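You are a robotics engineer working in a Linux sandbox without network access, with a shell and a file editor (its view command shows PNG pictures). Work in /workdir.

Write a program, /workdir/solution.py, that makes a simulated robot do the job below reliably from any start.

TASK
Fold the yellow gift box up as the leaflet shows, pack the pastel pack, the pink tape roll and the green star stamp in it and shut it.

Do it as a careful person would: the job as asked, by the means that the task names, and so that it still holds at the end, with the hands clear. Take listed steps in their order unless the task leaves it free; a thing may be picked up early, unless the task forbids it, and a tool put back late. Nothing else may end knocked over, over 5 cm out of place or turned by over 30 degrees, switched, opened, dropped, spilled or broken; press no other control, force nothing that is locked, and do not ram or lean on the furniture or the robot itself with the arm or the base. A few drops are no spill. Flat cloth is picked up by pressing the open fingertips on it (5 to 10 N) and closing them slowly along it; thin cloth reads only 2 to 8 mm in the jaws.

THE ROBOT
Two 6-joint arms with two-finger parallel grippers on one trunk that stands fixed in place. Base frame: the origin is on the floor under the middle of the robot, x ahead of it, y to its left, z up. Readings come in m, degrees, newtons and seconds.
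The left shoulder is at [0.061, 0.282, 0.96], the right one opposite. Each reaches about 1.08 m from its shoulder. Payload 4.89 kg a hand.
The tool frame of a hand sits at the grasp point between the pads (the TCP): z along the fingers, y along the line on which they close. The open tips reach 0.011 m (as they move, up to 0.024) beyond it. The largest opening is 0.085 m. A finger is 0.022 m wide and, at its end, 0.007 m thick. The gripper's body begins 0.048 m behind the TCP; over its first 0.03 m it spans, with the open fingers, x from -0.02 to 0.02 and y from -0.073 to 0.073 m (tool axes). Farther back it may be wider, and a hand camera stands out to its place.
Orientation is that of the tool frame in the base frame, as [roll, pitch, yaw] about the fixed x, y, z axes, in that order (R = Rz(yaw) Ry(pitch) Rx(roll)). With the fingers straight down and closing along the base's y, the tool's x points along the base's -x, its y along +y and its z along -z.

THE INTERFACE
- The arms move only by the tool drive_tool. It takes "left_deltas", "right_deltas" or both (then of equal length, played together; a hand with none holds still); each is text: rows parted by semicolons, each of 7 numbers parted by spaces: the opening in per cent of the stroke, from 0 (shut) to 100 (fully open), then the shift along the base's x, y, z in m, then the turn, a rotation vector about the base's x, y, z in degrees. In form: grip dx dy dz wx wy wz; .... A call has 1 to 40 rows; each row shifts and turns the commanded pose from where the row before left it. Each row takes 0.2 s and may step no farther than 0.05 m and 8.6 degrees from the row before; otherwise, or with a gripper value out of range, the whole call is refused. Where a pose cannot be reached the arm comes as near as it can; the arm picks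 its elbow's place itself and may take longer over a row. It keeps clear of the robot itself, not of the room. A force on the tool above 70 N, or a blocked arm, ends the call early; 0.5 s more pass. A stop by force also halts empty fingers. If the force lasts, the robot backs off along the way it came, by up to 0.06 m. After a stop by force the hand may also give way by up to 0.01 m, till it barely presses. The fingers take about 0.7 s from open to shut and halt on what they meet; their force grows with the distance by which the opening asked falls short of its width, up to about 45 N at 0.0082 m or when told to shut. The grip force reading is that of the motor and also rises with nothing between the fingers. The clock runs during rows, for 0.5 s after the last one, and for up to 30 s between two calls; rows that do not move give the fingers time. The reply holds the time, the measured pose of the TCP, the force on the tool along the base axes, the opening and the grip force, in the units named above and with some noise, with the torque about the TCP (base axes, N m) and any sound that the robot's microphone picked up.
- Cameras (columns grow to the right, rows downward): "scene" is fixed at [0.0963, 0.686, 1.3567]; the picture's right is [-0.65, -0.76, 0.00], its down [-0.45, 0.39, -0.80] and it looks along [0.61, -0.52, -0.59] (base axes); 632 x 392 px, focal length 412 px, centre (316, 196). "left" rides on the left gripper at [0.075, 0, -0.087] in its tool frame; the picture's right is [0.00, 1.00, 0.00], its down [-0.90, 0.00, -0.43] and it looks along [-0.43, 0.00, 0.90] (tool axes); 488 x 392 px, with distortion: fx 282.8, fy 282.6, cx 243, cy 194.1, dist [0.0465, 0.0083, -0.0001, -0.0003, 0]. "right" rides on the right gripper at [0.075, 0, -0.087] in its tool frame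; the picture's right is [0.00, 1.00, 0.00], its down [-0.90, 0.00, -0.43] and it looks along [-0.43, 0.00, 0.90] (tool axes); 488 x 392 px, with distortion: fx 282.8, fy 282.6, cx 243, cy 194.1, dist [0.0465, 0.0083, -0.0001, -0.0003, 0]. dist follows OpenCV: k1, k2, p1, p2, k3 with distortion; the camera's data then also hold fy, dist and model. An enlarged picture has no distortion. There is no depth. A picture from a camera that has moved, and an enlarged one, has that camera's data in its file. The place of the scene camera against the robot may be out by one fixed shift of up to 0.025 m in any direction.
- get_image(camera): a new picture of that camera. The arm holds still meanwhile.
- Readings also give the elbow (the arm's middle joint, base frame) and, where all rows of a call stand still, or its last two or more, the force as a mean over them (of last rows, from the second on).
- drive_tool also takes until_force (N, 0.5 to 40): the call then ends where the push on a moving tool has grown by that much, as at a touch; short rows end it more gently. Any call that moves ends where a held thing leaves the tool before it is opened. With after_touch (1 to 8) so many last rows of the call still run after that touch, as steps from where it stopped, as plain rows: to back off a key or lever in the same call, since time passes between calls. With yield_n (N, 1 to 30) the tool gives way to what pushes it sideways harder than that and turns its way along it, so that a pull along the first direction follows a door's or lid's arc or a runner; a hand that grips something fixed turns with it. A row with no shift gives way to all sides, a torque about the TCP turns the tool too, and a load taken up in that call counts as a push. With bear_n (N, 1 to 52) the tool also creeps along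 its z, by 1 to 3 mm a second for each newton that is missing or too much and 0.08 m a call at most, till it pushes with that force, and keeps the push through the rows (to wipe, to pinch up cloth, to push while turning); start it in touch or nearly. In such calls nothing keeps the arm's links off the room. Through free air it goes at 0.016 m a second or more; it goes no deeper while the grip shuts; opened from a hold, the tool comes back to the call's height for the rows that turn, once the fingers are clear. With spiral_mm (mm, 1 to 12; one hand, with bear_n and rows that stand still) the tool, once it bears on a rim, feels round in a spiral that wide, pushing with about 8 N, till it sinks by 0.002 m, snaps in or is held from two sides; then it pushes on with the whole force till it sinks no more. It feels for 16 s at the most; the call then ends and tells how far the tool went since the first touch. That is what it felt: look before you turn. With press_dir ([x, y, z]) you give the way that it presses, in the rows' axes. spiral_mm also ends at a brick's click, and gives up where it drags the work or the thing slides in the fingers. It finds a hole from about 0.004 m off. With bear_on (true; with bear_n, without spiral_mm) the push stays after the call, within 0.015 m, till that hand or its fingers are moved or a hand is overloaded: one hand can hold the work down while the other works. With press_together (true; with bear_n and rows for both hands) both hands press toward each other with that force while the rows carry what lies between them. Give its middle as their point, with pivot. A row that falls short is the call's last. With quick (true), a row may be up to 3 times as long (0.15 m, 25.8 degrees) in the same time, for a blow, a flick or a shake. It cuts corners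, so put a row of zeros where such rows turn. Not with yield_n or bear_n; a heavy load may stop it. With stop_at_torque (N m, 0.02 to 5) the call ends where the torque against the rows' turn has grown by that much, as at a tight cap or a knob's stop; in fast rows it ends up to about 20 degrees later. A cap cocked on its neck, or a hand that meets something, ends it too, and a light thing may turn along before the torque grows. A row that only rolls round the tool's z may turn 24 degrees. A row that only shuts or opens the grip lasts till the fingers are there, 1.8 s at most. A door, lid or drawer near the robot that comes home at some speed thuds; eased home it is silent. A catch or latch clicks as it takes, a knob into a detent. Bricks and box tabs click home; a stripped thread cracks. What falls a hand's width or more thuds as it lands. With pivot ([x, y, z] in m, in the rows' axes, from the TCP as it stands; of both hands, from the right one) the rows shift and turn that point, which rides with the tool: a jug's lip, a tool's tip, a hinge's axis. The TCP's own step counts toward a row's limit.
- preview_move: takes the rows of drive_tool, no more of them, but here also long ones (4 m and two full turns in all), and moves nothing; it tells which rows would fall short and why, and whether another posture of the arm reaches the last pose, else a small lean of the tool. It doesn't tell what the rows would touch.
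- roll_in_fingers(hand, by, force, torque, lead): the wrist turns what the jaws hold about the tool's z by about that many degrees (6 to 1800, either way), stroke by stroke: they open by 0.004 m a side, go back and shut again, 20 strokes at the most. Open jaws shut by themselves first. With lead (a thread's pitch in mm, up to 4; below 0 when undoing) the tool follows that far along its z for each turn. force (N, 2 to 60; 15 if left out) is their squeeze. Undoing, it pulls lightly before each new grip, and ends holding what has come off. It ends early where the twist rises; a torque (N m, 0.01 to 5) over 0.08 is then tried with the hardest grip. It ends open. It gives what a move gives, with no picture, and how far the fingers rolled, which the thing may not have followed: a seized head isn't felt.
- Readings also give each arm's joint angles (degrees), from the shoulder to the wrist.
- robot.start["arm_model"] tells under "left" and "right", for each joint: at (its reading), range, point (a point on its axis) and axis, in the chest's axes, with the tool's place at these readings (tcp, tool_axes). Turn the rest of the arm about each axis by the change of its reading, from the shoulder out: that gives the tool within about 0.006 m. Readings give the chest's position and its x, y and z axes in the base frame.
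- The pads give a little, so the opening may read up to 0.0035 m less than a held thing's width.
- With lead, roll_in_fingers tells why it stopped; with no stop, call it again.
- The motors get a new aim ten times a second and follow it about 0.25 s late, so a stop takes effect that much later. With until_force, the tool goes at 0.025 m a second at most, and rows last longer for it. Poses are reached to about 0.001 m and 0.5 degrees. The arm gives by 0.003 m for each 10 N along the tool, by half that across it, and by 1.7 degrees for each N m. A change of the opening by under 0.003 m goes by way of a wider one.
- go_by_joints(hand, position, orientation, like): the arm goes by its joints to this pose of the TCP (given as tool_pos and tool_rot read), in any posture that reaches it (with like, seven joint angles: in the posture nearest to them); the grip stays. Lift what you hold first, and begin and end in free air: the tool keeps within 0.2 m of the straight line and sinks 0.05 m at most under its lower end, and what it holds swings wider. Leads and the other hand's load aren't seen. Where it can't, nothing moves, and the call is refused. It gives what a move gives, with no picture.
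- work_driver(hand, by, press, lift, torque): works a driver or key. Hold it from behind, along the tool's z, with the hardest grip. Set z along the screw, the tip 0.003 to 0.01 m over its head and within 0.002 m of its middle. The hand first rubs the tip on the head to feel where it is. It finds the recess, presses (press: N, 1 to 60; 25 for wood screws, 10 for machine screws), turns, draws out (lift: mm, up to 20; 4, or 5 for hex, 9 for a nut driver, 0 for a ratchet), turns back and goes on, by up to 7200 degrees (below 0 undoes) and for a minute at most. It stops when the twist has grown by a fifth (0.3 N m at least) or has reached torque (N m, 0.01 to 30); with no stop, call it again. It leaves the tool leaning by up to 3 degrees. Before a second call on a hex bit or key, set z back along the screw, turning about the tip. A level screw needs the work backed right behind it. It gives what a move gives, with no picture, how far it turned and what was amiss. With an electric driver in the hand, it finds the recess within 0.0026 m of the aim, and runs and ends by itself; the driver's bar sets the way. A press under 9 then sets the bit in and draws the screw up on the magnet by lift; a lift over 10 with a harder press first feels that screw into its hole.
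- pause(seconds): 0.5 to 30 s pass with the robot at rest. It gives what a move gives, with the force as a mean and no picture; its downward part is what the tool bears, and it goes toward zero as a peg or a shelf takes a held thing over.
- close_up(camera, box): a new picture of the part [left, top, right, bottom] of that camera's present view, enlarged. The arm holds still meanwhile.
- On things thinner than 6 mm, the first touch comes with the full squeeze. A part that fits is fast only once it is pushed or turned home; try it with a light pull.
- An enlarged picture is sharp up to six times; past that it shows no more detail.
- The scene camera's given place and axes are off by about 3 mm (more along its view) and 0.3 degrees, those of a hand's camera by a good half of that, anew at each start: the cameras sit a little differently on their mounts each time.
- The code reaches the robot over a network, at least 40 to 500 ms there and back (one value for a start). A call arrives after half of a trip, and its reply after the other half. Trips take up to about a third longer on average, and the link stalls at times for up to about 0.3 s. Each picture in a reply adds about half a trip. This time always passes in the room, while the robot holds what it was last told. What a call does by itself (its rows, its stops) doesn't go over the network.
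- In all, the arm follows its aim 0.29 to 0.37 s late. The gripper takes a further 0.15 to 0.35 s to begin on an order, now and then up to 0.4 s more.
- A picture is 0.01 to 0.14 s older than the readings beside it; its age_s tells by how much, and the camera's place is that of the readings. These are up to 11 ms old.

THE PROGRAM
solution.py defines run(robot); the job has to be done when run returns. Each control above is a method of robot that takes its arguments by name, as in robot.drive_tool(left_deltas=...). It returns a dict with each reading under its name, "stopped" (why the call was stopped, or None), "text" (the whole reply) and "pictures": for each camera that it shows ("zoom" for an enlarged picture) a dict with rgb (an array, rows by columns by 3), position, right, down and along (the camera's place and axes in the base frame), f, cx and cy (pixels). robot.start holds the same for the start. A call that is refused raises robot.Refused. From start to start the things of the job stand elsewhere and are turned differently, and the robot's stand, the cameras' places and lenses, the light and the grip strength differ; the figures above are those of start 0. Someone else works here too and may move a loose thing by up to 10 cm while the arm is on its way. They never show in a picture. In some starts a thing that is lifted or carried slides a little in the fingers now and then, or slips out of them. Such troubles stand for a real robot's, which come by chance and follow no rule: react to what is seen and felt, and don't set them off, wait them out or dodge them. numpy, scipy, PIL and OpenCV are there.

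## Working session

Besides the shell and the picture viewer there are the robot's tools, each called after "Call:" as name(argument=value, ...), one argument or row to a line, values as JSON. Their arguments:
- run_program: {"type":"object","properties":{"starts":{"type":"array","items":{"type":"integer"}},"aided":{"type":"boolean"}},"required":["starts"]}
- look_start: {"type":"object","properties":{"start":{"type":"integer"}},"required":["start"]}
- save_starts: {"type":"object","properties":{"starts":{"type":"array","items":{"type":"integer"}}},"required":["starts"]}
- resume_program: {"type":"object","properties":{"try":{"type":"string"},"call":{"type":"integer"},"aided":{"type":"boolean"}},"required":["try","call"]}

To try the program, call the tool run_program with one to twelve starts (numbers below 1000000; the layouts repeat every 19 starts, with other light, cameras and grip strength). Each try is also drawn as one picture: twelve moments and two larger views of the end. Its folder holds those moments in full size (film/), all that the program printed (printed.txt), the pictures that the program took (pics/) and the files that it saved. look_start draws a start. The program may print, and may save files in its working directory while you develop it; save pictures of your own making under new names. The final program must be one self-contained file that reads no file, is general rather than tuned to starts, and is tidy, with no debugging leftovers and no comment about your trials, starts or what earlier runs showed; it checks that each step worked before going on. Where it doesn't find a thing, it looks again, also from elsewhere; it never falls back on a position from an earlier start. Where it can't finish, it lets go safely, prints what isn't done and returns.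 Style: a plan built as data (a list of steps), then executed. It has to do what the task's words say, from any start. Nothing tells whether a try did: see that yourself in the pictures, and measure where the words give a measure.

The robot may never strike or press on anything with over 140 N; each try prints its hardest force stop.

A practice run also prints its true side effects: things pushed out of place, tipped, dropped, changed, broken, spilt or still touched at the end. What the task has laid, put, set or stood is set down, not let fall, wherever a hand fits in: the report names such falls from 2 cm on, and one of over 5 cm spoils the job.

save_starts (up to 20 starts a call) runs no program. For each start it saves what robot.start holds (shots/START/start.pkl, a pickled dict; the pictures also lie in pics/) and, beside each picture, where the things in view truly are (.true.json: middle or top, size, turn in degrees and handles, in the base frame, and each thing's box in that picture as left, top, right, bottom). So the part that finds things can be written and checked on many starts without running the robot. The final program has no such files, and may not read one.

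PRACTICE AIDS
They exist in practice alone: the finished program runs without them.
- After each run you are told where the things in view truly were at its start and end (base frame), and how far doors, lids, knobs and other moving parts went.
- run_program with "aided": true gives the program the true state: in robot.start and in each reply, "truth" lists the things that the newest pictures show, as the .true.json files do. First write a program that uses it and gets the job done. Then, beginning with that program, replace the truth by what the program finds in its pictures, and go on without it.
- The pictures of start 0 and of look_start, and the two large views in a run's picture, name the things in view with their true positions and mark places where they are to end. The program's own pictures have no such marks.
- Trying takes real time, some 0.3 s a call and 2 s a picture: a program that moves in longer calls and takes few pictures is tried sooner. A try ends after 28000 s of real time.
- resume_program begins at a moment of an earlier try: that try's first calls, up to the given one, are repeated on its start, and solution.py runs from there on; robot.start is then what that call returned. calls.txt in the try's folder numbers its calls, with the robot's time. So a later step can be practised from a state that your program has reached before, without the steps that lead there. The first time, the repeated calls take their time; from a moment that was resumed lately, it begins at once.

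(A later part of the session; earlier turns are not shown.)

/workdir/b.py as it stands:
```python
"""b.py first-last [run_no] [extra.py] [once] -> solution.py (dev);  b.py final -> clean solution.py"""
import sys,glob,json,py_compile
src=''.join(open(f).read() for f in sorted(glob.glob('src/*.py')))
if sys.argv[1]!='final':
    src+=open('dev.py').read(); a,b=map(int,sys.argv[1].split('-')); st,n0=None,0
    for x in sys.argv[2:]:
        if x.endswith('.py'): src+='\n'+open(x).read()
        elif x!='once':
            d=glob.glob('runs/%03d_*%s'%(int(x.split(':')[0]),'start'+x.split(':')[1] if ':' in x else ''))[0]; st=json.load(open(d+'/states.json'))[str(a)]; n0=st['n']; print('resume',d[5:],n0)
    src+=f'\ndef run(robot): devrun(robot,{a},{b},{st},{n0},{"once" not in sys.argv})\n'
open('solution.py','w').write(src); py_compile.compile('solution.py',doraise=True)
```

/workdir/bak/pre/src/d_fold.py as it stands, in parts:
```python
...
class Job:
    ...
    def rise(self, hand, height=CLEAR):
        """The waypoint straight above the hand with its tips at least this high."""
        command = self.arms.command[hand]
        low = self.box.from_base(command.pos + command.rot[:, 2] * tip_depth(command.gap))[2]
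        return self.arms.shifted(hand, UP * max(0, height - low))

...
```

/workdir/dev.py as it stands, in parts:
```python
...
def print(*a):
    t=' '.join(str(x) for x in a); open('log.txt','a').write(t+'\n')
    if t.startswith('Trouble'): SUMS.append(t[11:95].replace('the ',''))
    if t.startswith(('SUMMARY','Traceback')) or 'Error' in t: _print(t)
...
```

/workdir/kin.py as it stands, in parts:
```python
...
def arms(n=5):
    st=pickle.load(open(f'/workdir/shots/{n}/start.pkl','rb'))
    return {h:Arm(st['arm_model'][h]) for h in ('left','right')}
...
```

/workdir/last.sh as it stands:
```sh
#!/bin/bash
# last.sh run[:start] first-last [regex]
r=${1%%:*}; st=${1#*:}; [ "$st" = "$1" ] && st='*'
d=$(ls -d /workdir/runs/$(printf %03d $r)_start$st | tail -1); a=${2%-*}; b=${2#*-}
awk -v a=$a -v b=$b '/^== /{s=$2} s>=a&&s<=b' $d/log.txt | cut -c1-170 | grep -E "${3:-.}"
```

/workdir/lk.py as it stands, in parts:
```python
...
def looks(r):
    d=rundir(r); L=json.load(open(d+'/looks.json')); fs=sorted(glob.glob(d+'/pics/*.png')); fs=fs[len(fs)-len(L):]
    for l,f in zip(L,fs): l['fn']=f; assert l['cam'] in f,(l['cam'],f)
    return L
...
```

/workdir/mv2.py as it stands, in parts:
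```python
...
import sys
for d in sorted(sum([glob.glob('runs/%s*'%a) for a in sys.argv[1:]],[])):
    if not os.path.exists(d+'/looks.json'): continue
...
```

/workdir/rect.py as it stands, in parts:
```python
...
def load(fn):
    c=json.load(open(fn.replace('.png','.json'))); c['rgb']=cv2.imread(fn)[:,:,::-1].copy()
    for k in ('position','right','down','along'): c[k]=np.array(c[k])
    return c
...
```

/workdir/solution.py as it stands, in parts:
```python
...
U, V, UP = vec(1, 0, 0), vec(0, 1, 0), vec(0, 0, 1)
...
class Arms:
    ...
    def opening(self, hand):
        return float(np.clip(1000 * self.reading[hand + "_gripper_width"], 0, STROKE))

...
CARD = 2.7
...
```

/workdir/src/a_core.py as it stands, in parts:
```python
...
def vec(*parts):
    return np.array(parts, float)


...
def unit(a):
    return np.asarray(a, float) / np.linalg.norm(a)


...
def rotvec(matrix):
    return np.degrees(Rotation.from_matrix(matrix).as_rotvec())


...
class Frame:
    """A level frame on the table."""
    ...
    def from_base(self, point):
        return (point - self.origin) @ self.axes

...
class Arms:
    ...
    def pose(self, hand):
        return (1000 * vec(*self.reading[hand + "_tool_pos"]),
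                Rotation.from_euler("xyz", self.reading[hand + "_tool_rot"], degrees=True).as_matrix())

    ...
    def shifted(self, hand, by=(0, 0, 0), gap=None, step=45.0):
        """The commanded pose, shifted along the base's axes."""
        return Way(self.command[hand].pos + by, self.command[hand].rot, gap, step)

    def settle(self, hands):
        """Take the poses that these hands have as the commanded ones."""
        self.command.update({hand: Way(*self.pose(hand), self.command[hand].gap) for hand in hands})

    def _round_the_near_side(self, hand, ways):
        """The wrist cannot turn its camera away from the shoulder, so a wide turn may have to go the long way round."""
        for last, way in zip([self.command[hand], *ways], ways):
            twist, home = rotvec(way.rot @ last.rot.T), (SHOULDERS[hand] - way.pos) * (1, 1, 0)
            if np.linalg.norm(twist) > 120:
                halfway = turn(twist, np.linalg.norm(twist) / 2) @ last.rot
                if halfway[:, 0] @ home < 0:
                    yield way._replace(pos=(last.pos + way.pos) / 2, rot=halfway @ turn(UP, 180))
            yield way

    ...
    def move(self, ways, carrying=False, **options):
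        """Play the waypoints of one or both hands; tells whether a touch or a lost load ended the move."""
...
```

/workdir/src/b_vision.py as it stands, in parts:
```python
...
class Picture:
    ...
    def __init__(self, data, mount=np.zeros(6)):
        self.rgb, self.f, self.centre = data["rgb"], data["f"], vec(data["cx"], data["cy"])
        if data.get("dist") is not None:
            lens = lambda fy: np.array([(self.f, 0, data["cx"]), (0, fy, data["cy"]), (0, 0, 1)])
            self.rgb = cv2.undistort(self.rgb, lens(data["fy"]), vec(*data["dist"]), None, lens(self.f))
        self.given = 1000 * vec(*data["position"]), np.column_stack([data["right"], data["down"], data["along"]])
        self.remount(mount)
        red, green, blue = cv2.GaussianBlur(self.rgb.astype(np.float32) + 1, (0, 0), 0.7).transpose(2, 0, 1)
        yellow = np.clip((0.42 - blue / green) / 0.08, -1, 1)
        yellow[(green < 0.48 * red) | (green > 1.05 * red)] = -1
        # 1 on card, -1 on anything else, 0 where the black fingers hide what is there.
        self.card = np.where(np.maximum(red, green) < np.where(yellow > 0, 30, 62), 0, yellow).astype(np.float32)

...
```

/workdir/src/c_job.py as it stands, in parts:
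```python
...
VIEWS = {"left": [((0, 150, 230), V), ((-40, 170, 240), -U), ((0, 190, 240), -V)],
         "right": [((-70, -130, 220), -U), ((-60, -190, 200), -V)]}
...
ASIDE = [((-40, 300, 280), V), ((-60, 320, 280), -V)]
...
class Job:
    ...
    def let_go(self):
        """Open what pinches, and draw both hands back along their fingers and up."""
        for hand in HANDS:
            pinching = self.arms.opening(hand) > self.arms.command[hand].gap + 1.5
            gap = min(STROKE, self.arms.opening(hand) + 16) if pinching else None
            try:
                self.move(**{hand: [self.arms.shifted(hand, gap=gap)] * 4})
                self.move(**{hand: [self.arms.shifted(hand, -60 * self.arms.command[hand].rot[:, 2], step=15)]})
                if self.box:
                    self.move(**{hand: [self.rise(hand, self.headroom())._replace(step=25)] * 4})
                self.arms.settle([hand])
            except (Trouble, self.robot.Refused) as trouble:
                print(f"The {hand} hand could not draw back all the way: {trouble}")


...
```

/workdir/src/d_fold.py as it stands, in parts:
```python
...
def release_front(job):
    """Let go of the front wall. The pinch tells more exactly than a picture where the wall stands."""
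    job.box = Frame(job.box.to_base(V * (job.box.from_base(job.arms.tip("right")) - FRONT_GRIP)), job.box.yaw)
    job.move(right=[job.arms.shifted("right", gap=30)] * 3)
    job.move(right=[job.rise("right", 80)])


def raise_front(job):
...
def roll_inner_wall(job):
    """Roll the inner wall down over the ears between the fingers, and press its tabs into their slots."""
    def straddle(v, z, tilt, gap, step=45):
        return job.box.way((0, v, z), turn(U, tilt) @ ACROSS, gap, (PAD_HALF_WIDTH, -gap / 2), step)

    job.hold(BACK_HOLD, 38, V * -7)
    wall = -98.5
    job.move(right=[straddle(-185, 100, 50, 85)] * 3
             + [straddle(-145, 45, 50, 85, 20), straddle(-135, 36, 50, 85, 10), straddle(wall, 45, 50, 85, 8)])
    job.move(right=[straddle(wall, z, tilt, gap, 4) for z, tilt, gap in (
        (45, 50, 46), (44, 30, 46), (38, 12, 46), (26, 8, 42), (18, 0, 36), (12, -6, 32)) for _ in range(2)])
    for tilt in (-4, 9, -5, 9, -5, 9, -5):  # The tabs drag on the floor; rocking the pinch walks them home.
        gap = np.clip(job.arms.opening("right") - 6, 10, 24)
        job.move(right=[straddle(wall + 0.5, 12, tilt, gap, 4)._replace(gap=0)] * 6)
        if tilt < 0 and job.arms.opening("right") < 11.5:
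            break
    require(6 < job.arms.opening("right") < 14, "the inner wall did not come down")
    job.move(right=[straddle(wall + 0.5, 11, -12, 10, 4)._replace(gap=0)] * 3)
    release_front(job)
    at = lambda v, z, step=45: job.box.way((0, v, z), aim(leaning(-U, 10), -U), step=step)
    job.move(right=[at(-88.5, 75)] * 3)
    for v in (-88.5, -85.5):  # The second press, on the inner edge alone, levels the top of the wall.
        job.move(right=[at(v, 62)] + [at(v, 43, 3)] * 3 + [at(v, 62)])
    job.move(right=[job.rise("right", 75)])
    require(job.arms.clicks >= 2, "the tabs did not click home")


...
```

```bash
cd /workdir && cat dry.py | head -60
```

```text
import sys,pickle,json,numpy as np,importlib.util
from scipy.spatial.transform import Rotation as Rot
from kin import *
class Dry:
    is_dry=True
    class Refused(Exception): pass
    def __init__(s,n,box=None):
        s.start=pickle.load(open(f'shots/{n}/start.pkl','rb')); s.A=arms(n); s.q={h:s.A[h].at.copy() for h in s.A}
        T={t['name']:t for c in ('scene','left','right') for t in json.load(open(f'shots/{n}/pics/000_{c}.true.json'))['things']}
        if box: T={k:v for k,v in T.items() if 'pivot' not in v}; T['yellow gift box'].update(centre=[box[0]/1e3,box[1]/1e3,.741],yaw=box[2])
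        s.start['truth']=list(T.values()); s.p={h:s.A[h].fk(s.q[h])[:2] for h in s.A}; s.g={h:100 for h in s.A}; s.t=0; s.stat={}; s.stage=''
    def pause(s,seconds): s.stat[s.stage]['t']+=seconds
    def drive_tool(s,left_deltas=None,right_deltas=None,**kw):
        rows={h:[np.array(r.split(),float) for r in d.split(';')] for h,d in (('left',left_deltas),('right',right_deltas)) if d}
        st=s.stat.setdefault(s.stage,dict(gap=999,el=999,w2=999,fail=0,t=0))
        for k in range(len(list(rows.values())[0])):
            for h in rows:
                r=rows[h][k]; assert np.linalg.norm(r[1:4])<=.05; p,R=s.p[h]; s.p[h]=(p+r[1:4]*1e3,Rot.from_rotvec(np.radians(r[4:])).as_matrix()@R); s.g[h]=r[0]
                s.q[h],ok=s.A[h].ik(*s.p[h],s.q[h],40)
                if not ok: st['fail']+=1; st['why']=(h,np.round(s.q[h]).tolist())
                st['el']=min(st['el'],s.q[h][2]); st['w2']=min(st['w2'],abs(s.q[h][4]),170-abs(s.q[h][4]))
            g,w=gap(*[capsules(s.A[h],s.q[h],s.g[h]) for h in s.A],True)
            if g<st['gap']: st['gap']=g; st['pair']=tuple(map(int,w))
            st['t']+=.2
        st['t']+=1.2
        r=dict(s.start,stopped=None,text='')
        for h in s.A:
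            r[h+'_tool_pos']=s.p[h][0]/1e3; r[h+'_tool_rot']=Rot.from_matrix(s.p[h][1]).as_euler('xyz',degrees=True); r[h+'_gripper_width']=s.g[h]*.00085
            r[h+'_joint angles']=np.insert(s.q[h],2,0)
        return r
if __name__=='__main__':
    sp=importlib.util.spec_from_file_location('sol','solution.py'); m=importlib.util.module_from_spec(sp); sp.loader.exec_module(m)
    cases=[(int(a),None) for a in sys.argv[1:]] or [(n,None) for n in (0,1,5,7,8,9,12,16)]+[(1,(835,290,-15)),(8,(835,50,20)),(8,(680,50,25))]
    R={}
    for n,b in cases:
        d=Dry(n,b); m.run(d)
        for k,v in d.stat.items(): R.setdefault(k,[]).append(v)
    print(' '*19,*['%-8s'%(n if not b else 'x') for n,b in cases])
    for k,vs in R.items():
        w=min(vs,key=lambda v:v['gap'])
        print('%-19s'%k,*['%3.0f/%-3.0f%s'%(v['gap'],v['el'],'!' if v['fail'] else ' ') for v in vs],w.get('pair'),'w2 %.0f t %.0f'%(min(v['w2'] for v in vs),vs[0]['t']),*[v['why'] for v in vs if v['fail']][:1])
```

```bash
cd /workdir && grep -H "reach, app" runs/050*/log.txt | cut -c6-260 | head -8; ./last.sh 50:71 10-11 | cut -c1-200
```

```text
050_start71/log.txt:#97 t303 r[10.1 -91.8 17.8] F[-1 -0 0] w30.1 right hand out of reach, approached as far as the arm can: row 1 (row 1: the arm can't take that pose from this posture; short by 0.0 m and 6.0 degrees) LAG r 4.0 5.6
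050_start74/log.txt:#100 t284 r[11.3 -92.5 18.6] F[1 0 0] w30.3 right hand out of reach, approached as far as the arm can: row 1 (row 1: the arm can't take that pose from this posture; short by 0.0 m and 4.0 degrees) LAG r 5.9 3.9
050_start77/log.txt:#99 t276 r[12.4 -92.6 17.1] F[-0 1 -0] w30.7 right hand out of reach, approached as far as the arm can: row 1 (row 1: the arm can't take that pose from this posture; short by 0.0 m and 4.0 degrees) LAG r 4.2 4.0
050_start79/log.txt:#101 t285 r[11.3 -91.9 13] F[-0 0 1] w30.1 right hand out of reach, approached as far as the arm can: row 1 (row 1: the arm can't take that pose from this posture; short by 0.0 m and 5.0 degrees) LAG r 2.5 4.7
050_start80/log.txt:#102 t303 r[11.2 -92.3 20.3] F[-0 0 -0] w29.9 right hand out of reach, approached as far as the arm can: row 1 (row 1: the arm can't take that pose from this posture; short by 0.0 m and 4.0 degrees) LAG r 6.5 3.8
050_start82/log.txt:#99 t280 r[10.6 -92.4 17.1] F[1 -0 -0] w30.4 right hand out of reach, approached as far as the arm can: row 1 (row 1: the arm can't take that pose from this posture; short by 0.0 m and 3.0 degrees) LAG r 3.6 3.1
050_start86/log.txt:#98 t308 r[9.1 -92.3 18.6] F[-0 -0 0] w30.4 right hand out of reach, approached as far as the arm can: row 1 (row 1: the arm can't take that pose from this posture; short by 0.0 m and 4.0 degrees) LAG r 4.8 4.3
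== 10 roll the inner wall over #91 t279
#92 t282 l[1.1 59 3.1] F[-2 -4 38] w0.0
#93 t288 r[9.6 -75.2 81.2] F[2 -3 0] w85.0
#94 t295 r[9.9 -83.1 19.5] F[0 -1 7] w33.8
#95 t298 r[10.2 -90.8 18.8] F[-1 -17 5] w10.4
#96 t300 r[10.2 -92.3 18.3] F[-1 -6 5] w14.8 heard: click, click
#97 t303 r[10.1 -91.8 17.8] F[-1 -0 0] w30.1 right hand out of reach, approached as far as the arm can: row 1 (row 1: the arm can't take that pose from this posture; shor
> look r moved5.1 142/0.79 143/0.80 #102 err[-1 -1.5 0.1] +0.2 fw~89 wt~90 iw~90 | fw=89 iw=87 ffe=90 fs=90 wt=92
== 11 turn the box #102 t313
#103 t322 r[-0.2 -92.2 15.8] F[-1 -0 0] w9.9
#104 t323 r[-0.2 -92.2 15.8] F[-1 -0 0] w9.9
#106 t330 r[19.3 -92.7 15.9] F[1 -0 -1] w9.9
> look l moved4.0 137/0.98 #108 err[-2.8 1.5 0.1] -0.3 |
```

```bash
cd /workdir && cat > off.py <<'E'
from lk import *
import sys,collections
G=collections.defaultdict(list)
for d in sorted(sum([glob.glob('runs/%s*'%a) for a in sys.argv[1:]],[])):
    for l in looks(d[5:8]+':'+d.split('start')[1]):
        if l['cam']=='scene' or not l['box'] or l['step']<2 or (15<l['step']<19 and l['cam']=='right'): continue
        c=json.load(open(l['fn'].replace('.png','.json'))); A=np.column_stack([c['right'],c['down'],c['along']])
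        M=np.column_stack([(0,1,0),unit((-.9,0,-.43)),unit((-.43,0,.9))]); R=A@M.T
        tip=np.array(c['position'])*1e3-R@vec(75,0,-87)+R[:,2]*24; b=Frame(l['box'][:3],l['box'][3]); p=b.from_base(tip)
        e=min((p-vec(*v[0]) for v in VIEWS[l['cam']]+ASIDE),key=np.linalg.norm)
        G[l['step'],l['cam']].append((np.degrees(np.arccos(-R[2,2])),abs(e[2]),np.linalg.norm(e[:2])))
for k in sorted(G): A=np.array(G[k]); print(k,len(A),'med',np.median(A,0),'max',A.max(0))
E
python3 off.py 050
```

```text
(2, 'left') 12 med [nan 0.9 1.1] max [nan 1.4 2.9]
(3, 'left') 24 med [nan 0.8 1.2] max [nan 2.2 3.2]
(3, 'right') 24 med [nan 0.6 1.1] max [nan 1.4 2. ]
(4, 'left') 24 med [nan 0.4 1.3] max [nan 1.8 4.5]
(5, 'left') 12 med [nan 0.9 1.8] max [nan 1.6 3.9]
(6, 'left') 12 med [nan 0.6 1.7] max [nan 1.6 4.1]
(7, 'left') 24 med [nan 0.7 2.2] max [nan 2.4 5.6]
(8, 'right') 35 med [nan 1.  1.5] max [nan 2.5 3.9]
(9, 'right') 12 med [nan 0.7 1.7] max [nan 3.2 3.5]
(10, 'right') 12 med [nan 2.  2.4] max [nan 4.  3.5]
(11, 'left') 12 med [nan 0.5 2.3] max [nan 1.8 5.3]
(12, 'left') 12 med [nan 1.  2.4] max [nan 2.3 4.2]
(13, 'left') 24 med [nan 0.7 2.7] max [nan 2.3 4.3]
(14, 'left') 12 med [nan 0.5 2.3] max [nan 1.5 4. ]
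(15, 'left') 12 med [nan 1.  2.7] max [nan 3.6 4.2]
(16, 'left') 36 med [nan 0.6 2.7] max [nan 2.7 5.8]
(17, 'left') 36 med [nan 0.5 2.4] max [nan 1.2 4.9]
(18, 'left') 36 med [nan 0.5 2.3] max [nan 1.1 4.8]
(19, 'left') 24 med [nan 0.5 1.9] max [nan 2.5 5. ]/workdir/off.py:11: RuntimeWarning: invalid value encountered in arccos
  G[l['step'],l['cam']].append((np.degrees(np.arccos(-R[2,2])),abs(e[2]),np.linalg.norm(e[:2])))
```

```bash
cd /workdir && cp bak/050/d_fold.py src/ && python3 - <<'E'
p='src/d_fold.py'; s=open(p).read()
s=s.replace('''    for tilt in (-4, 9, -5, 9, -5, 9, -5):  # The tabs''','''    for tilt in (-4, *(9, -5) * 6):  # The tabs''')
s=s.replace('''    job.move(right=[straddle(wall + 0.5, 11, -12, 10, 4)._replace(gap=0)] * 3)
''','''    job.move(right=[straddle(wall + 0.5, 11, tilt, 10, 4)._replace(gap=0) for tilt in (-12, -12, -12, -12, -1, -1, -1)])
''')
s=s.replace('''    job.move(right=[job.arms.shifted("right", gap=30)] * 3)
    job.move(right=[job.rise("right", 80)])
''','''    job.move(right=[job.arms.shifted("right", gap=30)] * 3)
    job.arms.settle_if_bent("right")
    job.move(right=[job.rise("right", 80)])
''')
open(p,'w').write(s)
p='src/a_core.py'; s=open(p).read()
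s=s.replace('''    def _round_the_near_side(''','''    def settle_if_bent(self, hand):
        """A hand that opens under a load may stay where the load had bent it."""
        (pos, rot), command = self.pose(hand), self.command[hand]
        if np.linalg.norm(pos - command.pos) > 2 or np.linalg.norm(rotvec(rot @ command.rot.T)) > 1.2:
            self.settle([hand])

    def _round_the_near_side(''',1)
open(p,'w').write(s)
E
diff bak/050/d_fold.py src/d_fold.py; python3 b.py 0-10
```

```text
147a148
>     job.arms.settle_if_bent("right")
180c181
<     for tilt in (-4, 9, -5, 9, -5, 9, -5):  # The tabs drag on the floor; rocking the pinch walks them home.
---
>     for tilt in (-4, *(9, -5) * 6):  # The tabs drag on the floor; rocking the pinch walks them home.
186c187
<     job.move(right=[straddle(wall + 0.5, 11, -12, 10, 4)._replace(gap=0)] * 3)
---
>     job.move(right=[straddle(wall + 0.5, 11, tilt, 10, 4)._replace(gap=0) for tilt in (-12, -12, -12, -12, -1, -1, -1)])
```

Call:
run_program(
  starts=[85,88,71,80],
  aided=true,
)

```text
start 85: the program ran to its end; ended at 305 s after 103 calls; force stops 0; side effects: gift box is still touched; picture: runs/052_start85/film.png
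truly, at the start (base frame, m): yellow gift box middle [0.691, 0.272, 0.741], turned 26.0 degrees; pastel pack middle [0.708, -0.095, 0.754], turned 108.0 degrees; yellow gift box inside top [0.69, 0.273, 0.743], turned 26.0 degrees; pink tape roll middle [0.792, -0.057, 0.754], turned 102.0 degrees; green star stamp middle [0.862, -0.081, 0.755], turned 90.0 degrees; yellow gift box left back ear middle [0.523, 0.325, 0.741], turned to 0.0 degrees (shut 90.0, open 0.0); yellow gift box back wall middle [0.637, 0.382, 0.741], turned to -0.0 degrees (shut 90.0, open 0.0); yellow gift box left lid wing middle [0.479, 0.438, 0.741], turned to 0.0 degrees (shut 90.0, open 0.0); yellow gift box lid middle [0.585, 0.486, 0.741], turned to -0.0 degrees (shut 90.0, open 0.0); yellow gift box left side middle [0.577, 0.216, 0.741], turned to 0.0 degrees (shut 90.0, open 0.0); yellow gift box right back ear middle [0.751, 0.437, 0.741], turned to 0.0 degrees (shut 90.0, open 0.0); yellow gift box right lid wing middle [0.689, 0.541, 0.741], turned to 0.0 degrees (shut 90.0, open 0.0); yellow gift box lid flap middle [0.536, 0.587, 0.741], turned to 0.0 degrees (shut 90.0, open 0.0); wooden board middle [0.772, -0.082, 0.745], turned 102.0 degrees; yellow gift box left front ear middle [0.631, 0.106, 0.741], turned to -0.0 degrees (shut 90.0, open 0.0); yellow gift box right side middle [0.805, 0.328, 0.741], turned to 0.0 degrees (shut 90.0, open 0.0)
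truly, at the end (base frame, m): yellow gift box middle [0.644, 0.318, 0.741], turned 1.0 degrees; pastel pack middle [0.708, -0.095, 0.754], turned 108.0 degrees; yellow gift box inside top [0.644, 0.319, 0.743], turned 1.0 degrees; pink tape roll middle [0.792, -0.057, 0.754], turned 102.0 degrees; green star stamp middle [0.862, -0.081, 0.755], turned 90.0 degrees; yellow gift box back wall middle [0.642, 0.44, 0.741], turned to 0.3 degrees (shut 90.0, open 0.0); yellow gift box left back ear middle [0.57, 0.408, 0.767], turned to 92.5 degrees (shut 90.0, open 0.0); yellow gift box right back ear middle [0.716, 0.411, 0.767], turned to 92.7 degrees (shut 90.0, open 0.0); yellow gift box left side middle [0.543, 0.316, 0.767], turned to 90.0 degrees (shut 90.0, open 0.0); yellow gift box right side middle [0.746, 0.32, 0.767], turned to 89.2 degrees (shut 90.0, open 0.0); yellow gift box inner wall middle [0.646, 0.228, 0.767], turned to 89.7 degrees (shut 90.0, open 0.0); yellow gift box wall top middle [0.646, 0.224, 0.793], turned to 89.5 degrees (shut 90.0, open 0.0); yellow gift box front wall middle [0.646, 0.221, 0.767], turned to 89.4 degrees (shut 90.0, open 0.0); yellow gift box lid middle [0.639, 0.557, 0.742], turned to -0.3 degrees (shut 90.0, open 0.0); yellow gift box right front ear middle [0.719, 0.226, 0.767], turned to 89.6 degrees (shut 90.0, open 0.0); yellow gift box left lid wing middle [0.522, 0.558, 0.742], turned to 0.0 degrees (shut 90.0, open 0.0)
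truly, parts that move: yellow gift box left back ear turns from 90 (shut) to 0 (open) degrees: 0 at the start, -52 to 159.6 on the way, 92.5 at the end; yellow gift box back wall turns from 90 (shut) to 0 (open) degrees: -0 at the start, -0.2 to 0.3 on the way, 0.3 at the end; yellow gift box left lid wing turns from 90 (shut) to 0 (open) degrees: 0 at the start, 0 to 0 on the way, 0 at the end; yellow gift box lid turns from 90 (shut) to 0 (open) degrees: -0 at the start, -0.3 to 0.1 on the way, -0.3 at the end; yellow gift box left side turns from 90 (shut) to 0 (open) degrees: 0 at the start, 0 to 152.8 on the way, 90 at the end; yellow gift box right back ear turns from 90 (shut) to 0 (open) degrees: 0 at the start, -40.4 to 159 on the way, 92.7 at the end; yellow gift box right lid wing turns from 90 (shut) to 0 (open) degrees: 0 at the start, 0 to 0.1 on the way, 0 at the end; yellow gift box lid flap turns from 90 (shut) to 0 (open) degrees: 0 at the start, 0 to 0 on the way, 0 at the end
SUMMARY t305 rt513 []

start 88: the program ran to its end; ended at 319 s after 104 calls; force stops 0; side effects: gift box is still touched; picture: runs/052_start88/film.png
truly, at the start (base frame, m): yellow gift box middle [0.691, 0.284, 0.741], turned 6.0 degrees; pastel pack middle [0.602, -0.055, 0.754], turned 108.0 degrees; yellow gift box inside top [0.691, 0.286, 0.743], turned 6.0 degrees; pink tape roll middle [0.685, -0.016, 0.754], turned 102.0 degrees; green star stamp middle [0.755, -0.04, 0.755], turned 90.0 degrees; yellow gift box back wall middle [0.679, 0.405, 0.741], turned to -0.0 degrees (shut 90.0, open 0.0); yellow gift box lid middle [0.667, 0.522, 0.741], turned to 0.0 degrees (shut 90.0, open 0.0); yellow gift box left back ear middle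 [0.552, 0.392, 0.741], turned to 0.0 degrees (shut 90.0, open 0.0); yellow gift box left lid wing middle [0.55, 0.513, 0.741], turned to 0.0 degrees (shut 90.0, open 0.0); yellow gift box right back ear middle [0.805, 0.418, 0.741], turned to 0.0 degrees (shut 90.0, open 0.0); yellow gift box left side middle [0.564, 0.271, 0.741], turned to 0.0 degrees (shut 90.0, open 0.0); yellow gift box right lid wing middle [0.783, 0.537, 0.741], turned to 0.0 degrees (shut 90.0, open 0.0); yellow gift box lid flap middle [0.655, 0.634, 0.741], turned to 0.0 degrees (shut 90.0, open 0.0); yellow gift box right side middle [0.818, 0.297, 0.741], turned to 0.0 degrees (shut 90.0, open 0.0); wooden board middle [0.665, -0.041, 0.745], turned 102.0 degrees; yellow gift box front wall middle [0.703, 0.162, 0.741], turned to -0.0 degrees (shut 90.0, open 0.0)
truly, at the end (base frame, m): yellow gift box middle [0.647, 0.329, 0.741], turned 1.0 degrees; pastel pack middle [0.602, -0.055, 0.754], turned 108.0 degrees; yellow gift box inside top [0.647, 0.33, 0.743], turned 1.0 degrees; pink tape roll middle [0.685, -0.016, 0.754], turned 102.0 degrees; green star stamp middle [0.755, -0.04, 0.755], turned 90.0 degrees; yellow gift box back wall middle [0.645, 0.451, 0.742], turned to 0.4 degrees (shut 90.0, open 0.0); yellow gift box left back ear middle [0.573, 0.42, 0.767], turned to 91.4 degrees (shut 90.0, open 0.0); yellow gift box right back ear middle [0.719, 0.421, 0.767], turned to 93.0 degrees (shut 90.0, open 0.0); yellow gift box left side middle [0.545, 0.327, 0.767], turned to 90.0 degrees (shut 90.0, open 0.0); yellow gift box right side middle [0.748, 0.33, 0.767], turned to 90.0 degrees (shut 90.0, open 0.0); yellow gift box inner wall middle [0.648, 0.239, 0.768],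 turned to 94.9 degrees (shut 90.0, open 0.0); yellow gift box lid middle [0.644, 0.568, 0.742], turned to -0.4 degrees (shut 90.0, open 0.0); yellow gift box wall top middle [0.648, 0.235, 0.793], turned to 84.3 degrees (shut 90.0, open 0.0); yellow gift box front wall middle [0.648, 0.232, 0.767], turned to 89.5 degrees (shut 90.0, open 0.0); yellow gift box right front ear middle [0.72, 0.236, 0.767], turned to 89.6 degrees (shut 90.0, open 0.0); yellow gift box left lid wing middle [0.527, 0.57, 0.742], turned to 0.0 degrees (shut 90.0, open 0.0)
truly, parts that move: yellow gift box back wall turns from 90 (shut) to 0 (open) degrees: -0 at the start, -0.2 to 0.4 on the way, 0.4 at the end; yellow gift box lid turns from 90 (shut) to 0 (open) degrees: 0 at the start, -0.4 to 0.1 on the way, -0.4 at the end; yellow gift box left back ear turns from 90 (shut) to 0 (open) degrees: 0 at the start, -53.7 to 157.6 on the way, 91.4 at the end; yellow gift box left lid wing turns from 90 (shut) to 0 (open) degrees: 0 at the start, 0 to 0 on the way, 0 at the end; yellow gift box right back ear turns from 90 (shut) to 0 (open) degrees: 0 at the start, -44.5 to 160.2 on the way, 93 at the end; yellow gift box left side turns from 90 (shut) to 0 (open) degrees: 0 at the start, 0 to 153.3 on the way, 90 at the end; yellow gift box right lid wing turns from 90 (shut) to 0 (open) degrees: 0 at the start, 0 to 0.1 on the way, 0.1 at the end; yellow gift box lid flap turns from 90 (shut) to 0 (open) degrees: 0 at the start, 0 to 0 on the way, 0 at the end
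SUMMARY t318 rt546 []

start 71: the program ran to its end; ended at 312 s after 101 calls; force stops 0; side effects: gift box is still touched; picture: runs/052_start71/film.png
truly, at the start (base frame, m): yellow gift box middle [0.787, 0.127, 0.741], turned -1.0 degrees; pastel pack middle [0.858, -0.157, 0.754], turned -75.0 degrees; yellow gift box inside top [0.787, 0.129, 0.743], turned -1.0 degrees; pink tape roll middle [0.772, -0.191, 0.754], turned -81.0 degrees; green star stamp middle [0.704, -0.163, 0.755], turned -93.0 degrees; yellow gift box left back ear middle [0.662, 0.251, 0.741], turned to 0.0 degrees (shut 90.0, open 0.0); yellow gift box back wall middle [0.789, 0.249, 0.741], turned to -0.0 degrees (shut 90.0, open 0.0); yellow gift box left lid wing middle [0.674, 0.372, 0.741], turned to 0.0 degrees (shut 90.0, open 0.0); yellow gift box left side middle [0.66, 0.129, 0.741], turned to 0.0 degrees (shut 90.0, open 0.0); yellow gift box lid middle [0.791, 0.366, 0.741], turned to 0.0 degrees (shut 90.0, open 0.0); yellow gift box right back ear middle [0.916, 0.246, 0.741], turned to 0.0 degrees (shut 90.0, open 0.0); yellow gift box left front ear middle [0.658, 0.007, 0.741], turned to -0.0 degrees (shut 90.0, open 0.0); yellow gift box lid flap middle [0.793, 0.479, 0.741], turned to 0.0 degrees (shut 90.0, open 0.0); yellow gift box right lid wing middle [0.908, 0.368, 0.741], turned to 0.0 degrees (shut 90.0, open 0.0); yellow gift box right side middle [0.914, 0.125, 0.741], turned to 0.0 degrees (shut 90.0, open 0.0); yellow gift box front wall middle [0.785, 0.005, 0.741], turned to -0.0 degrees (shut 90.0, open 0.0)
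truly, at the end (base frame, m): yellow gift box middle [0.716, 0.184, 0.741], turned 1.0 degrees; pastel pack middle [0.858, -0.157, 0.754], turned -75.0 degrees; yellow gift box inside top [0.716, 0.186, 0.743], turned 1.0 degrees; pink tape roll middle [0.772, -0.191, 0.754], turned -81.0 degrees; green star stamp middle [0.704, -0.163, 0.755], turned -93.0 degrees; yellow gift box back wall middle [0.714, 0.306, 0.742], turned to 0.5 degrees (shut 90.0, open 0.0); yellow gift box left back ear middle [0.642, 0.275, 0.767], turned to 92.4 degrees (shut 90.0, open 0.0); yellow gift box right back ear middle [0.788, 0.278, 0.767], turned to 91.3 degrees (shut 90.0, open 0.0); yellow gift box left side middle [0.615, 0.183, 0.767], turned to 90.0 degrees (shut 90.0, open 0.0); yellow gift box right side middle [0.818, 0.185, 0.767], turned to 89.0 degrees (shut 90.0, open 0.0); yellow gift box inner wall middle [0.717, 0.094, 0.768], turned to 96.2 degrees (shut 90.0, open 0.0); yellow gift box lid middle [0.713, 0.423, 0.742], turned to -0.5 degrees (shut 90.0, open 0.0); yellow gift box wall top middle [0.717, 0.091, 0.793], turned to 82.9 degrees (shut 90.0, open 0.0); yellow gift box front wall middle [0.717, 0.087, 0.767], turned to 89.5 degrees (shut 90.0, open 0.0); yellow gift box right front ear middle [0.79, 0.092, 0.768], turned to 89.6 degrees (shut 90.0, open 0.0); yellow gift box left lid wing middle [0.596, 0.425, 0.742], turned to -0.0 degrees (shut 90.0, open 0.0)
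truly, parts that move: yellow gift box left back ear turns from 90 (shut) to 0 (open) degrees: 0 at the start, -54 to 159.2 on the way, 92.4 at the end; yellow gift box back wall turns from 90 (shut) to 0 (open) degrees: -0 at the start, -0.4 to 0.5 on the way, 0.5 at the end; yellow gift box left lid wing turns from 90 (shut) to 0 (open) degrees: 0 at the start, 0 to 0 on the way, -0 at the end; yellow gift box left side turns from 90 (shut) to 0 (open) degrees: 0 at the start, 0 to 153.4 on the way, 90 at the end; yellow gift box lid turns from 90 (shut) to 0 (open) degrees: 0 at the start, -0.5 to 0.2 on the way, -0.5 at the end; yellow gift box right back ear turns from 90 (shut) to 0 (open) degrees: 0 at the start, -27.9 to 156.7 on the way, 91.3 at the end; yellow gift box left front ear turns from 90 (shut) to 0 (open) degrees: -0 at the start, -54.1 to 155.3 on the way, 89.6 at the end; yellow gift box lid flap turns from 90 (shut) to 0 (open) degrees: 0 at the start, 0 to 0 on the way, 0 at the end
SUMMARY t312 rt549 []

start 80: the program ran to its end; ended at 306 s after 103 calls; force stops 0; side effects: gift box is still touched; picture: runs/052_start80/film.png
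truly, at the start (base frame, m): yellow gift box middle [0.764, 0.204, 0.741], turned -5.0 degrees; pastel pack middle [0.832, -0.2, 0.754], turned -127.0 degrees; yellow gift box inside top [0.764, 0.206, 0.743], turned -5.0 degrees; pink tape roll middle [0.753, -0.154, 0.754], turned -133.0 degrees; green star stamp middle [0.733, -0.083, 0.755], turned -145.0 degrees; yellow gift box left side middle [0.638, 0.215, 0.741], turned to 0.0 degrees (shut 90.0, open 0.0); yellow gift box left front ear middle [0.627, 0.093, 0.741], turned to -0.0 degrees (shut 90.0, open 0.0); yellow gift box left back ear middle [0.649, 0.337, 0.741], turned to 0.0 degrees (shut 90.0, open 0.0); wooden board middle [0.785, -0.156, 0.745], turned -133.0 degrees; yellow gift box inner wall middle [0.748, 0.025, 0.741], turned to 0.0 degrees (shut 90.0, open 0.0); yellow gift box front wall middle [0.753, 0.082, 0.741], turned to -0.0 degrees (shut 90.0, open 0.0); yellow gift box wall top middle [0.751, 0.053, 0.741], turned to -0.0 degrees (shut 90.0, open 0.0); yellow gift box back wall middle [0.775, 0.326, 0.741], turned to -0.0 degrees (shut 90.0, open 0.0); yellow gift box left lid wing middle [0.669, 0.456, 0.741], turned to 0.0 degrees (shut 90.0, open 0.0); yellow face cloth middle [0.791, -0.42, 0.755]
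truly, at the end (base frame, m): yellow gift box middle [0.716, 0.246, 0.741], turned 1.0 degrees; pastel pack middle [0.832, -0.2, 0.754], turned -127.0 degrees; yellow gift box inside top [0.716, 0.248, 0.743], turned 1.0 degrees; pink tape roll middle [0.753, -0.154, 0.754], turned -133.0 degrees; green star stamp middle [0.733, -0.083, 0.755], turned -145.0 degrees; yellow gift box back wall middle [0.715, 0.369, 0.742], turned to 0.5 degrees (shut 90.0, open 0.0); yellow gift box right back ear middle [0.788, 0.339, 0.767], turned to 94.3 degrees (shut 90.0, open 0.0); yellow gift box left back ear middle [0.642, 0.338, 0.767], turned to 90.3 degrees (shut 90.0, open 0.0); yellow gift box right side middle [0.818, 0.248, 0.767], turned to 89.4 degrees (shut 90.0, open 0.0); yellow gift box left side middle [0.615, 0.245, 0.767], turned to 90.0 degrees (shut 90.0, open 0.0); yellow gift box inner wall middle [0.718, 0.157, 0.768], turned to 92.8 degrees (shut 90.0, open 0.0); yellow gift box lid middle [0.713, 0.486, 0.742], turned to -0.5 degrees (shut 90.0, open 0.0); yellow gift box wall top middle [0.718, 0.153, 0.793], turned to 86.4 degrees (shut 90.0, open 0.0); yellow gift box front wall middle [0.718, 0.15, 0.767], turned to 89.4 degrees (shut 90.0, open 0.0); yellow gift box right front ear middle [0.79, 0.154, 0.767], turned to 89.6 degrees (shut 90.0, open 0.0); yellow gift box right lid wing middle [0.83, 0.491, 0.742], turned to 0.1 degrees (shut 90.0, open 0.0)
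truly, parts that move: yellow gift box left side turns from 90 (shut) to 0 (open) degrees: 0 at the start, 0 to 151.8 on the way, 90 at the end; yellow gift box left front ear turns from 90 (shut) to 0 (open) degrees: -0 at the start, -48.4 to 149.7 on the way, 89.6 at the end; yellow gift box left back ear turns from 90 (shut) to 0 (open) degrees: 0 at the start, -48.3 to 156 on the way, 90.3 at the end; yellow gift box inner wall turns from 90 (shut) to 0 (open) degrees: 0 at the start, 0 to 110.2 on the way, 92.8 at the end; yellow gift box front wall turns from 90 (shut) to 0 (open) degrees: -0 at the start, -0.1 to 90.5 on the way, 89.4 at the end; yellow gift box wall top turns from 90 (shut) to 0 (open) degrees: -0 at the start, -0 to 98 on the way, 86.4 at the end; yellow gift box back wall turns from 90 (shut) to 0 (open) degrees: -0 at the start, -0.4 to 0.5 on the way, 0.5 at the end; yellow gift box left lid wing turns from 90 (shut) to 0 (open) degrees: 0 at the start, 0 to 0 on the way, 0 at the end
SUMMARY t306 rt545 []
```

```bash
cd /workdir && for s in 85 88 71 80; do ./last.sh 52:$s 10-10 | tail -n +4 | cut -c1-150 | grep -v SUMM; echo; done
```

```text
#93 t278 r[10.5 -74.1 82.5] F[-0 -2 -1] w85.0
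#94 t285 r[8.8 -81.9 18.4] F[0 -3 6] w33.6
#95 t287 r[9 -84.9 18.2] F[-1 -5 6] w21.5
#96 t289 r[9.2 -88.2 19] F[2 8 2] w13.7
#97 t292 r[9.1 -90.7 19.3] F[1 0 6] w10.8
#98 t294 r[9.5 -90 18] F[-0 3 4] w9.5 heard: click, click
> look r moved2.9 153/0.88 #103 err[0.2 -2.2 0.1] +0.3 fw~89 wt~90 iw~90 | fw=89 iw=90 ffe=90 wt=90

#98 t304 r[9.6 -89 18.9] F[-1 -13 5] w10.6
#99 t307 r[8.3 -89.5 17.5] F[2 14 -0] w9.4 heard: click, click
> look r moved1.7 146/0.79 148/0.81 #104 err[1.1 -2.4 0.1] -0.0 fw~89 wt~90 iw~90 | fw=90 iw=95 wt=84

#94 t295 r[9.5 -83.3 15.9] F[2 2 2] w31.3
#95 t298 r[10.3 -90.2 17.5] F[-3 -12 4] w10.0
#96 t301 r[9.6 -90.6 16.3] F[2 9 -2] w9.2 heard: click, click
> look r moved2.7 141/0.79 #101 err[-1.9 -1.6 -0.1] +0.2 fw~89 wt~90 iw~90 | fw=90 iw=96 ns=90 fs=89 wt=83

#94 t285 r[11.4 -78.5 45.1] F[-1 -0 4] w42.3 stopped in row 20 (right hand): the held thing left the tool; the commanded pose is now the measured one
#95 t287 l[1.2 64.7 3] F[5 -1 41] w0.0
#96 t290 r[9.9 -81.2 15.1] F[1 2 4] w32.7
#97 t292 r[10.5 -89.9 15.3] F[-3 -17 5] w10.5
#98 t295 r[9.3 -90.1 14] F[1 10 1] w9.0 heard: click, click
> look r moved3.4 155/0.84 154/0.84 #103 err[0.8 -1.6 -0] -0.1 fw~89 wt~90 iw~90 | fw=89 iw=93 nfe=90 fs=89 wt=86
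```

```bash
cd /workdir && python3 - <<'E'
p='src/c_job.py'; s=open(p).read()
s=s.replace('''        """Open what pinches, and draw both hands back along their fingers and up."""''','''        """Set down and release what the fingers hold, and draw both hands back along their fingers and up."""''')
s=s.replace('''            try:
                self.move(**{hand: [self.arms.shifted(hand, gap=gap)] * 4})
''','''            try:
                if pinching and self.arms.opening(hand) > 5 * CARD:
                    self.move({"until_force": 4}, **{hand: [self.arms.shifted(hand, -80 * UP, step=5)]})
                self.move(**{hand: [self.arms.shifted(hand, gap=gap)] * 4})
''')
open(p,'w').write(s)
E
python3 b.py final; python3 -m pyflakes solution.py 2>&1 | head; python3 - <<'E'
import re,ast
s=open('/workdir/solution.py').read(); t=ast.parse(s)
names=set()
for n in ast.walk(t):
    if isinstance(n,(ast.FunctionDef,ast.ClassDef)): names.add(n.name)
    elif isinstance(n,ast.Name) and isinstance(n.ctx,ast.Store): names.add(n.id)
    elif isinstance(n,ast.arg): names.add(n.arg)
print([n for n in names if len(re.findall(r'\b'+n+r'\b',s))<2])
for f in ast.walk(t):
    if isinstance(f,ast.FunctionDef):
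        st={n.id for n in ast.walk(f) if isinstance(n,ast.Name) and isinstance(n.ctx,ast.Store)}|{a.arg for a in f.args.args}
        ld={n.id for n in ast.walk(f) if isinstance(n,ast.Name) and isinstance(n.ctx,ast.Load)}
        if st-ld-{'_'}: print(f.name,st-ld)
for i,l in enumerate(s.split('\n'),1):
    if len(l)>120: print(i,len(l),l.strip()[:60])
E
```

```text
python3.13: No module named pyflakes
['run']
287 129 return np.arange(count) + count * ((panel[count] - panel[0])
302 121 cv2.fillConvexPoly(mask, cv2.convexHull(np.round(np.clip(pix
340 127 hull = face[cv2.convexHull(picture.project(frame.to_base(pan
411 122 """The angles of some creases that explain the yellow best; 
470 122 cv2.morphologyEx(own, cv2.MORPH_CLOSE, np.ones((5, 5), np.ui
485 141 if score > (best.score if best else 0.62) and all(masks[colo
574 129 read = read_creases(picture, fit.frame, {**fit.angles, **{na
585 121 fit = fit_box(pictures, self.box, self.angles, self.bent_cre
598 123 """Have the box held down, braced against a coming push; the
918 121 job.move(left=[job.rise("left", 230), job.box.way((0, 380, 2
937 130 return job.against(hinge + along * reach, -inward, from_behi
940 135 return job.move({"until_force": force}, left=[on_lid(92, lid
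951 122 # The back wall has to stand before the lid bends, or the wi
986 122 for half, thick, back in ((11, 0, 0), (11, 7, 0), (11, 13, 1
1050 137 places += [job.box.way(point, aim(-UP, camera_side), STROKE)
1065 124 job.move(right=[job.rise("right"), grasp_way(grasp, grasp.po
1108 122 require(not lost and job.arms.opening("right") > grasp.width
```

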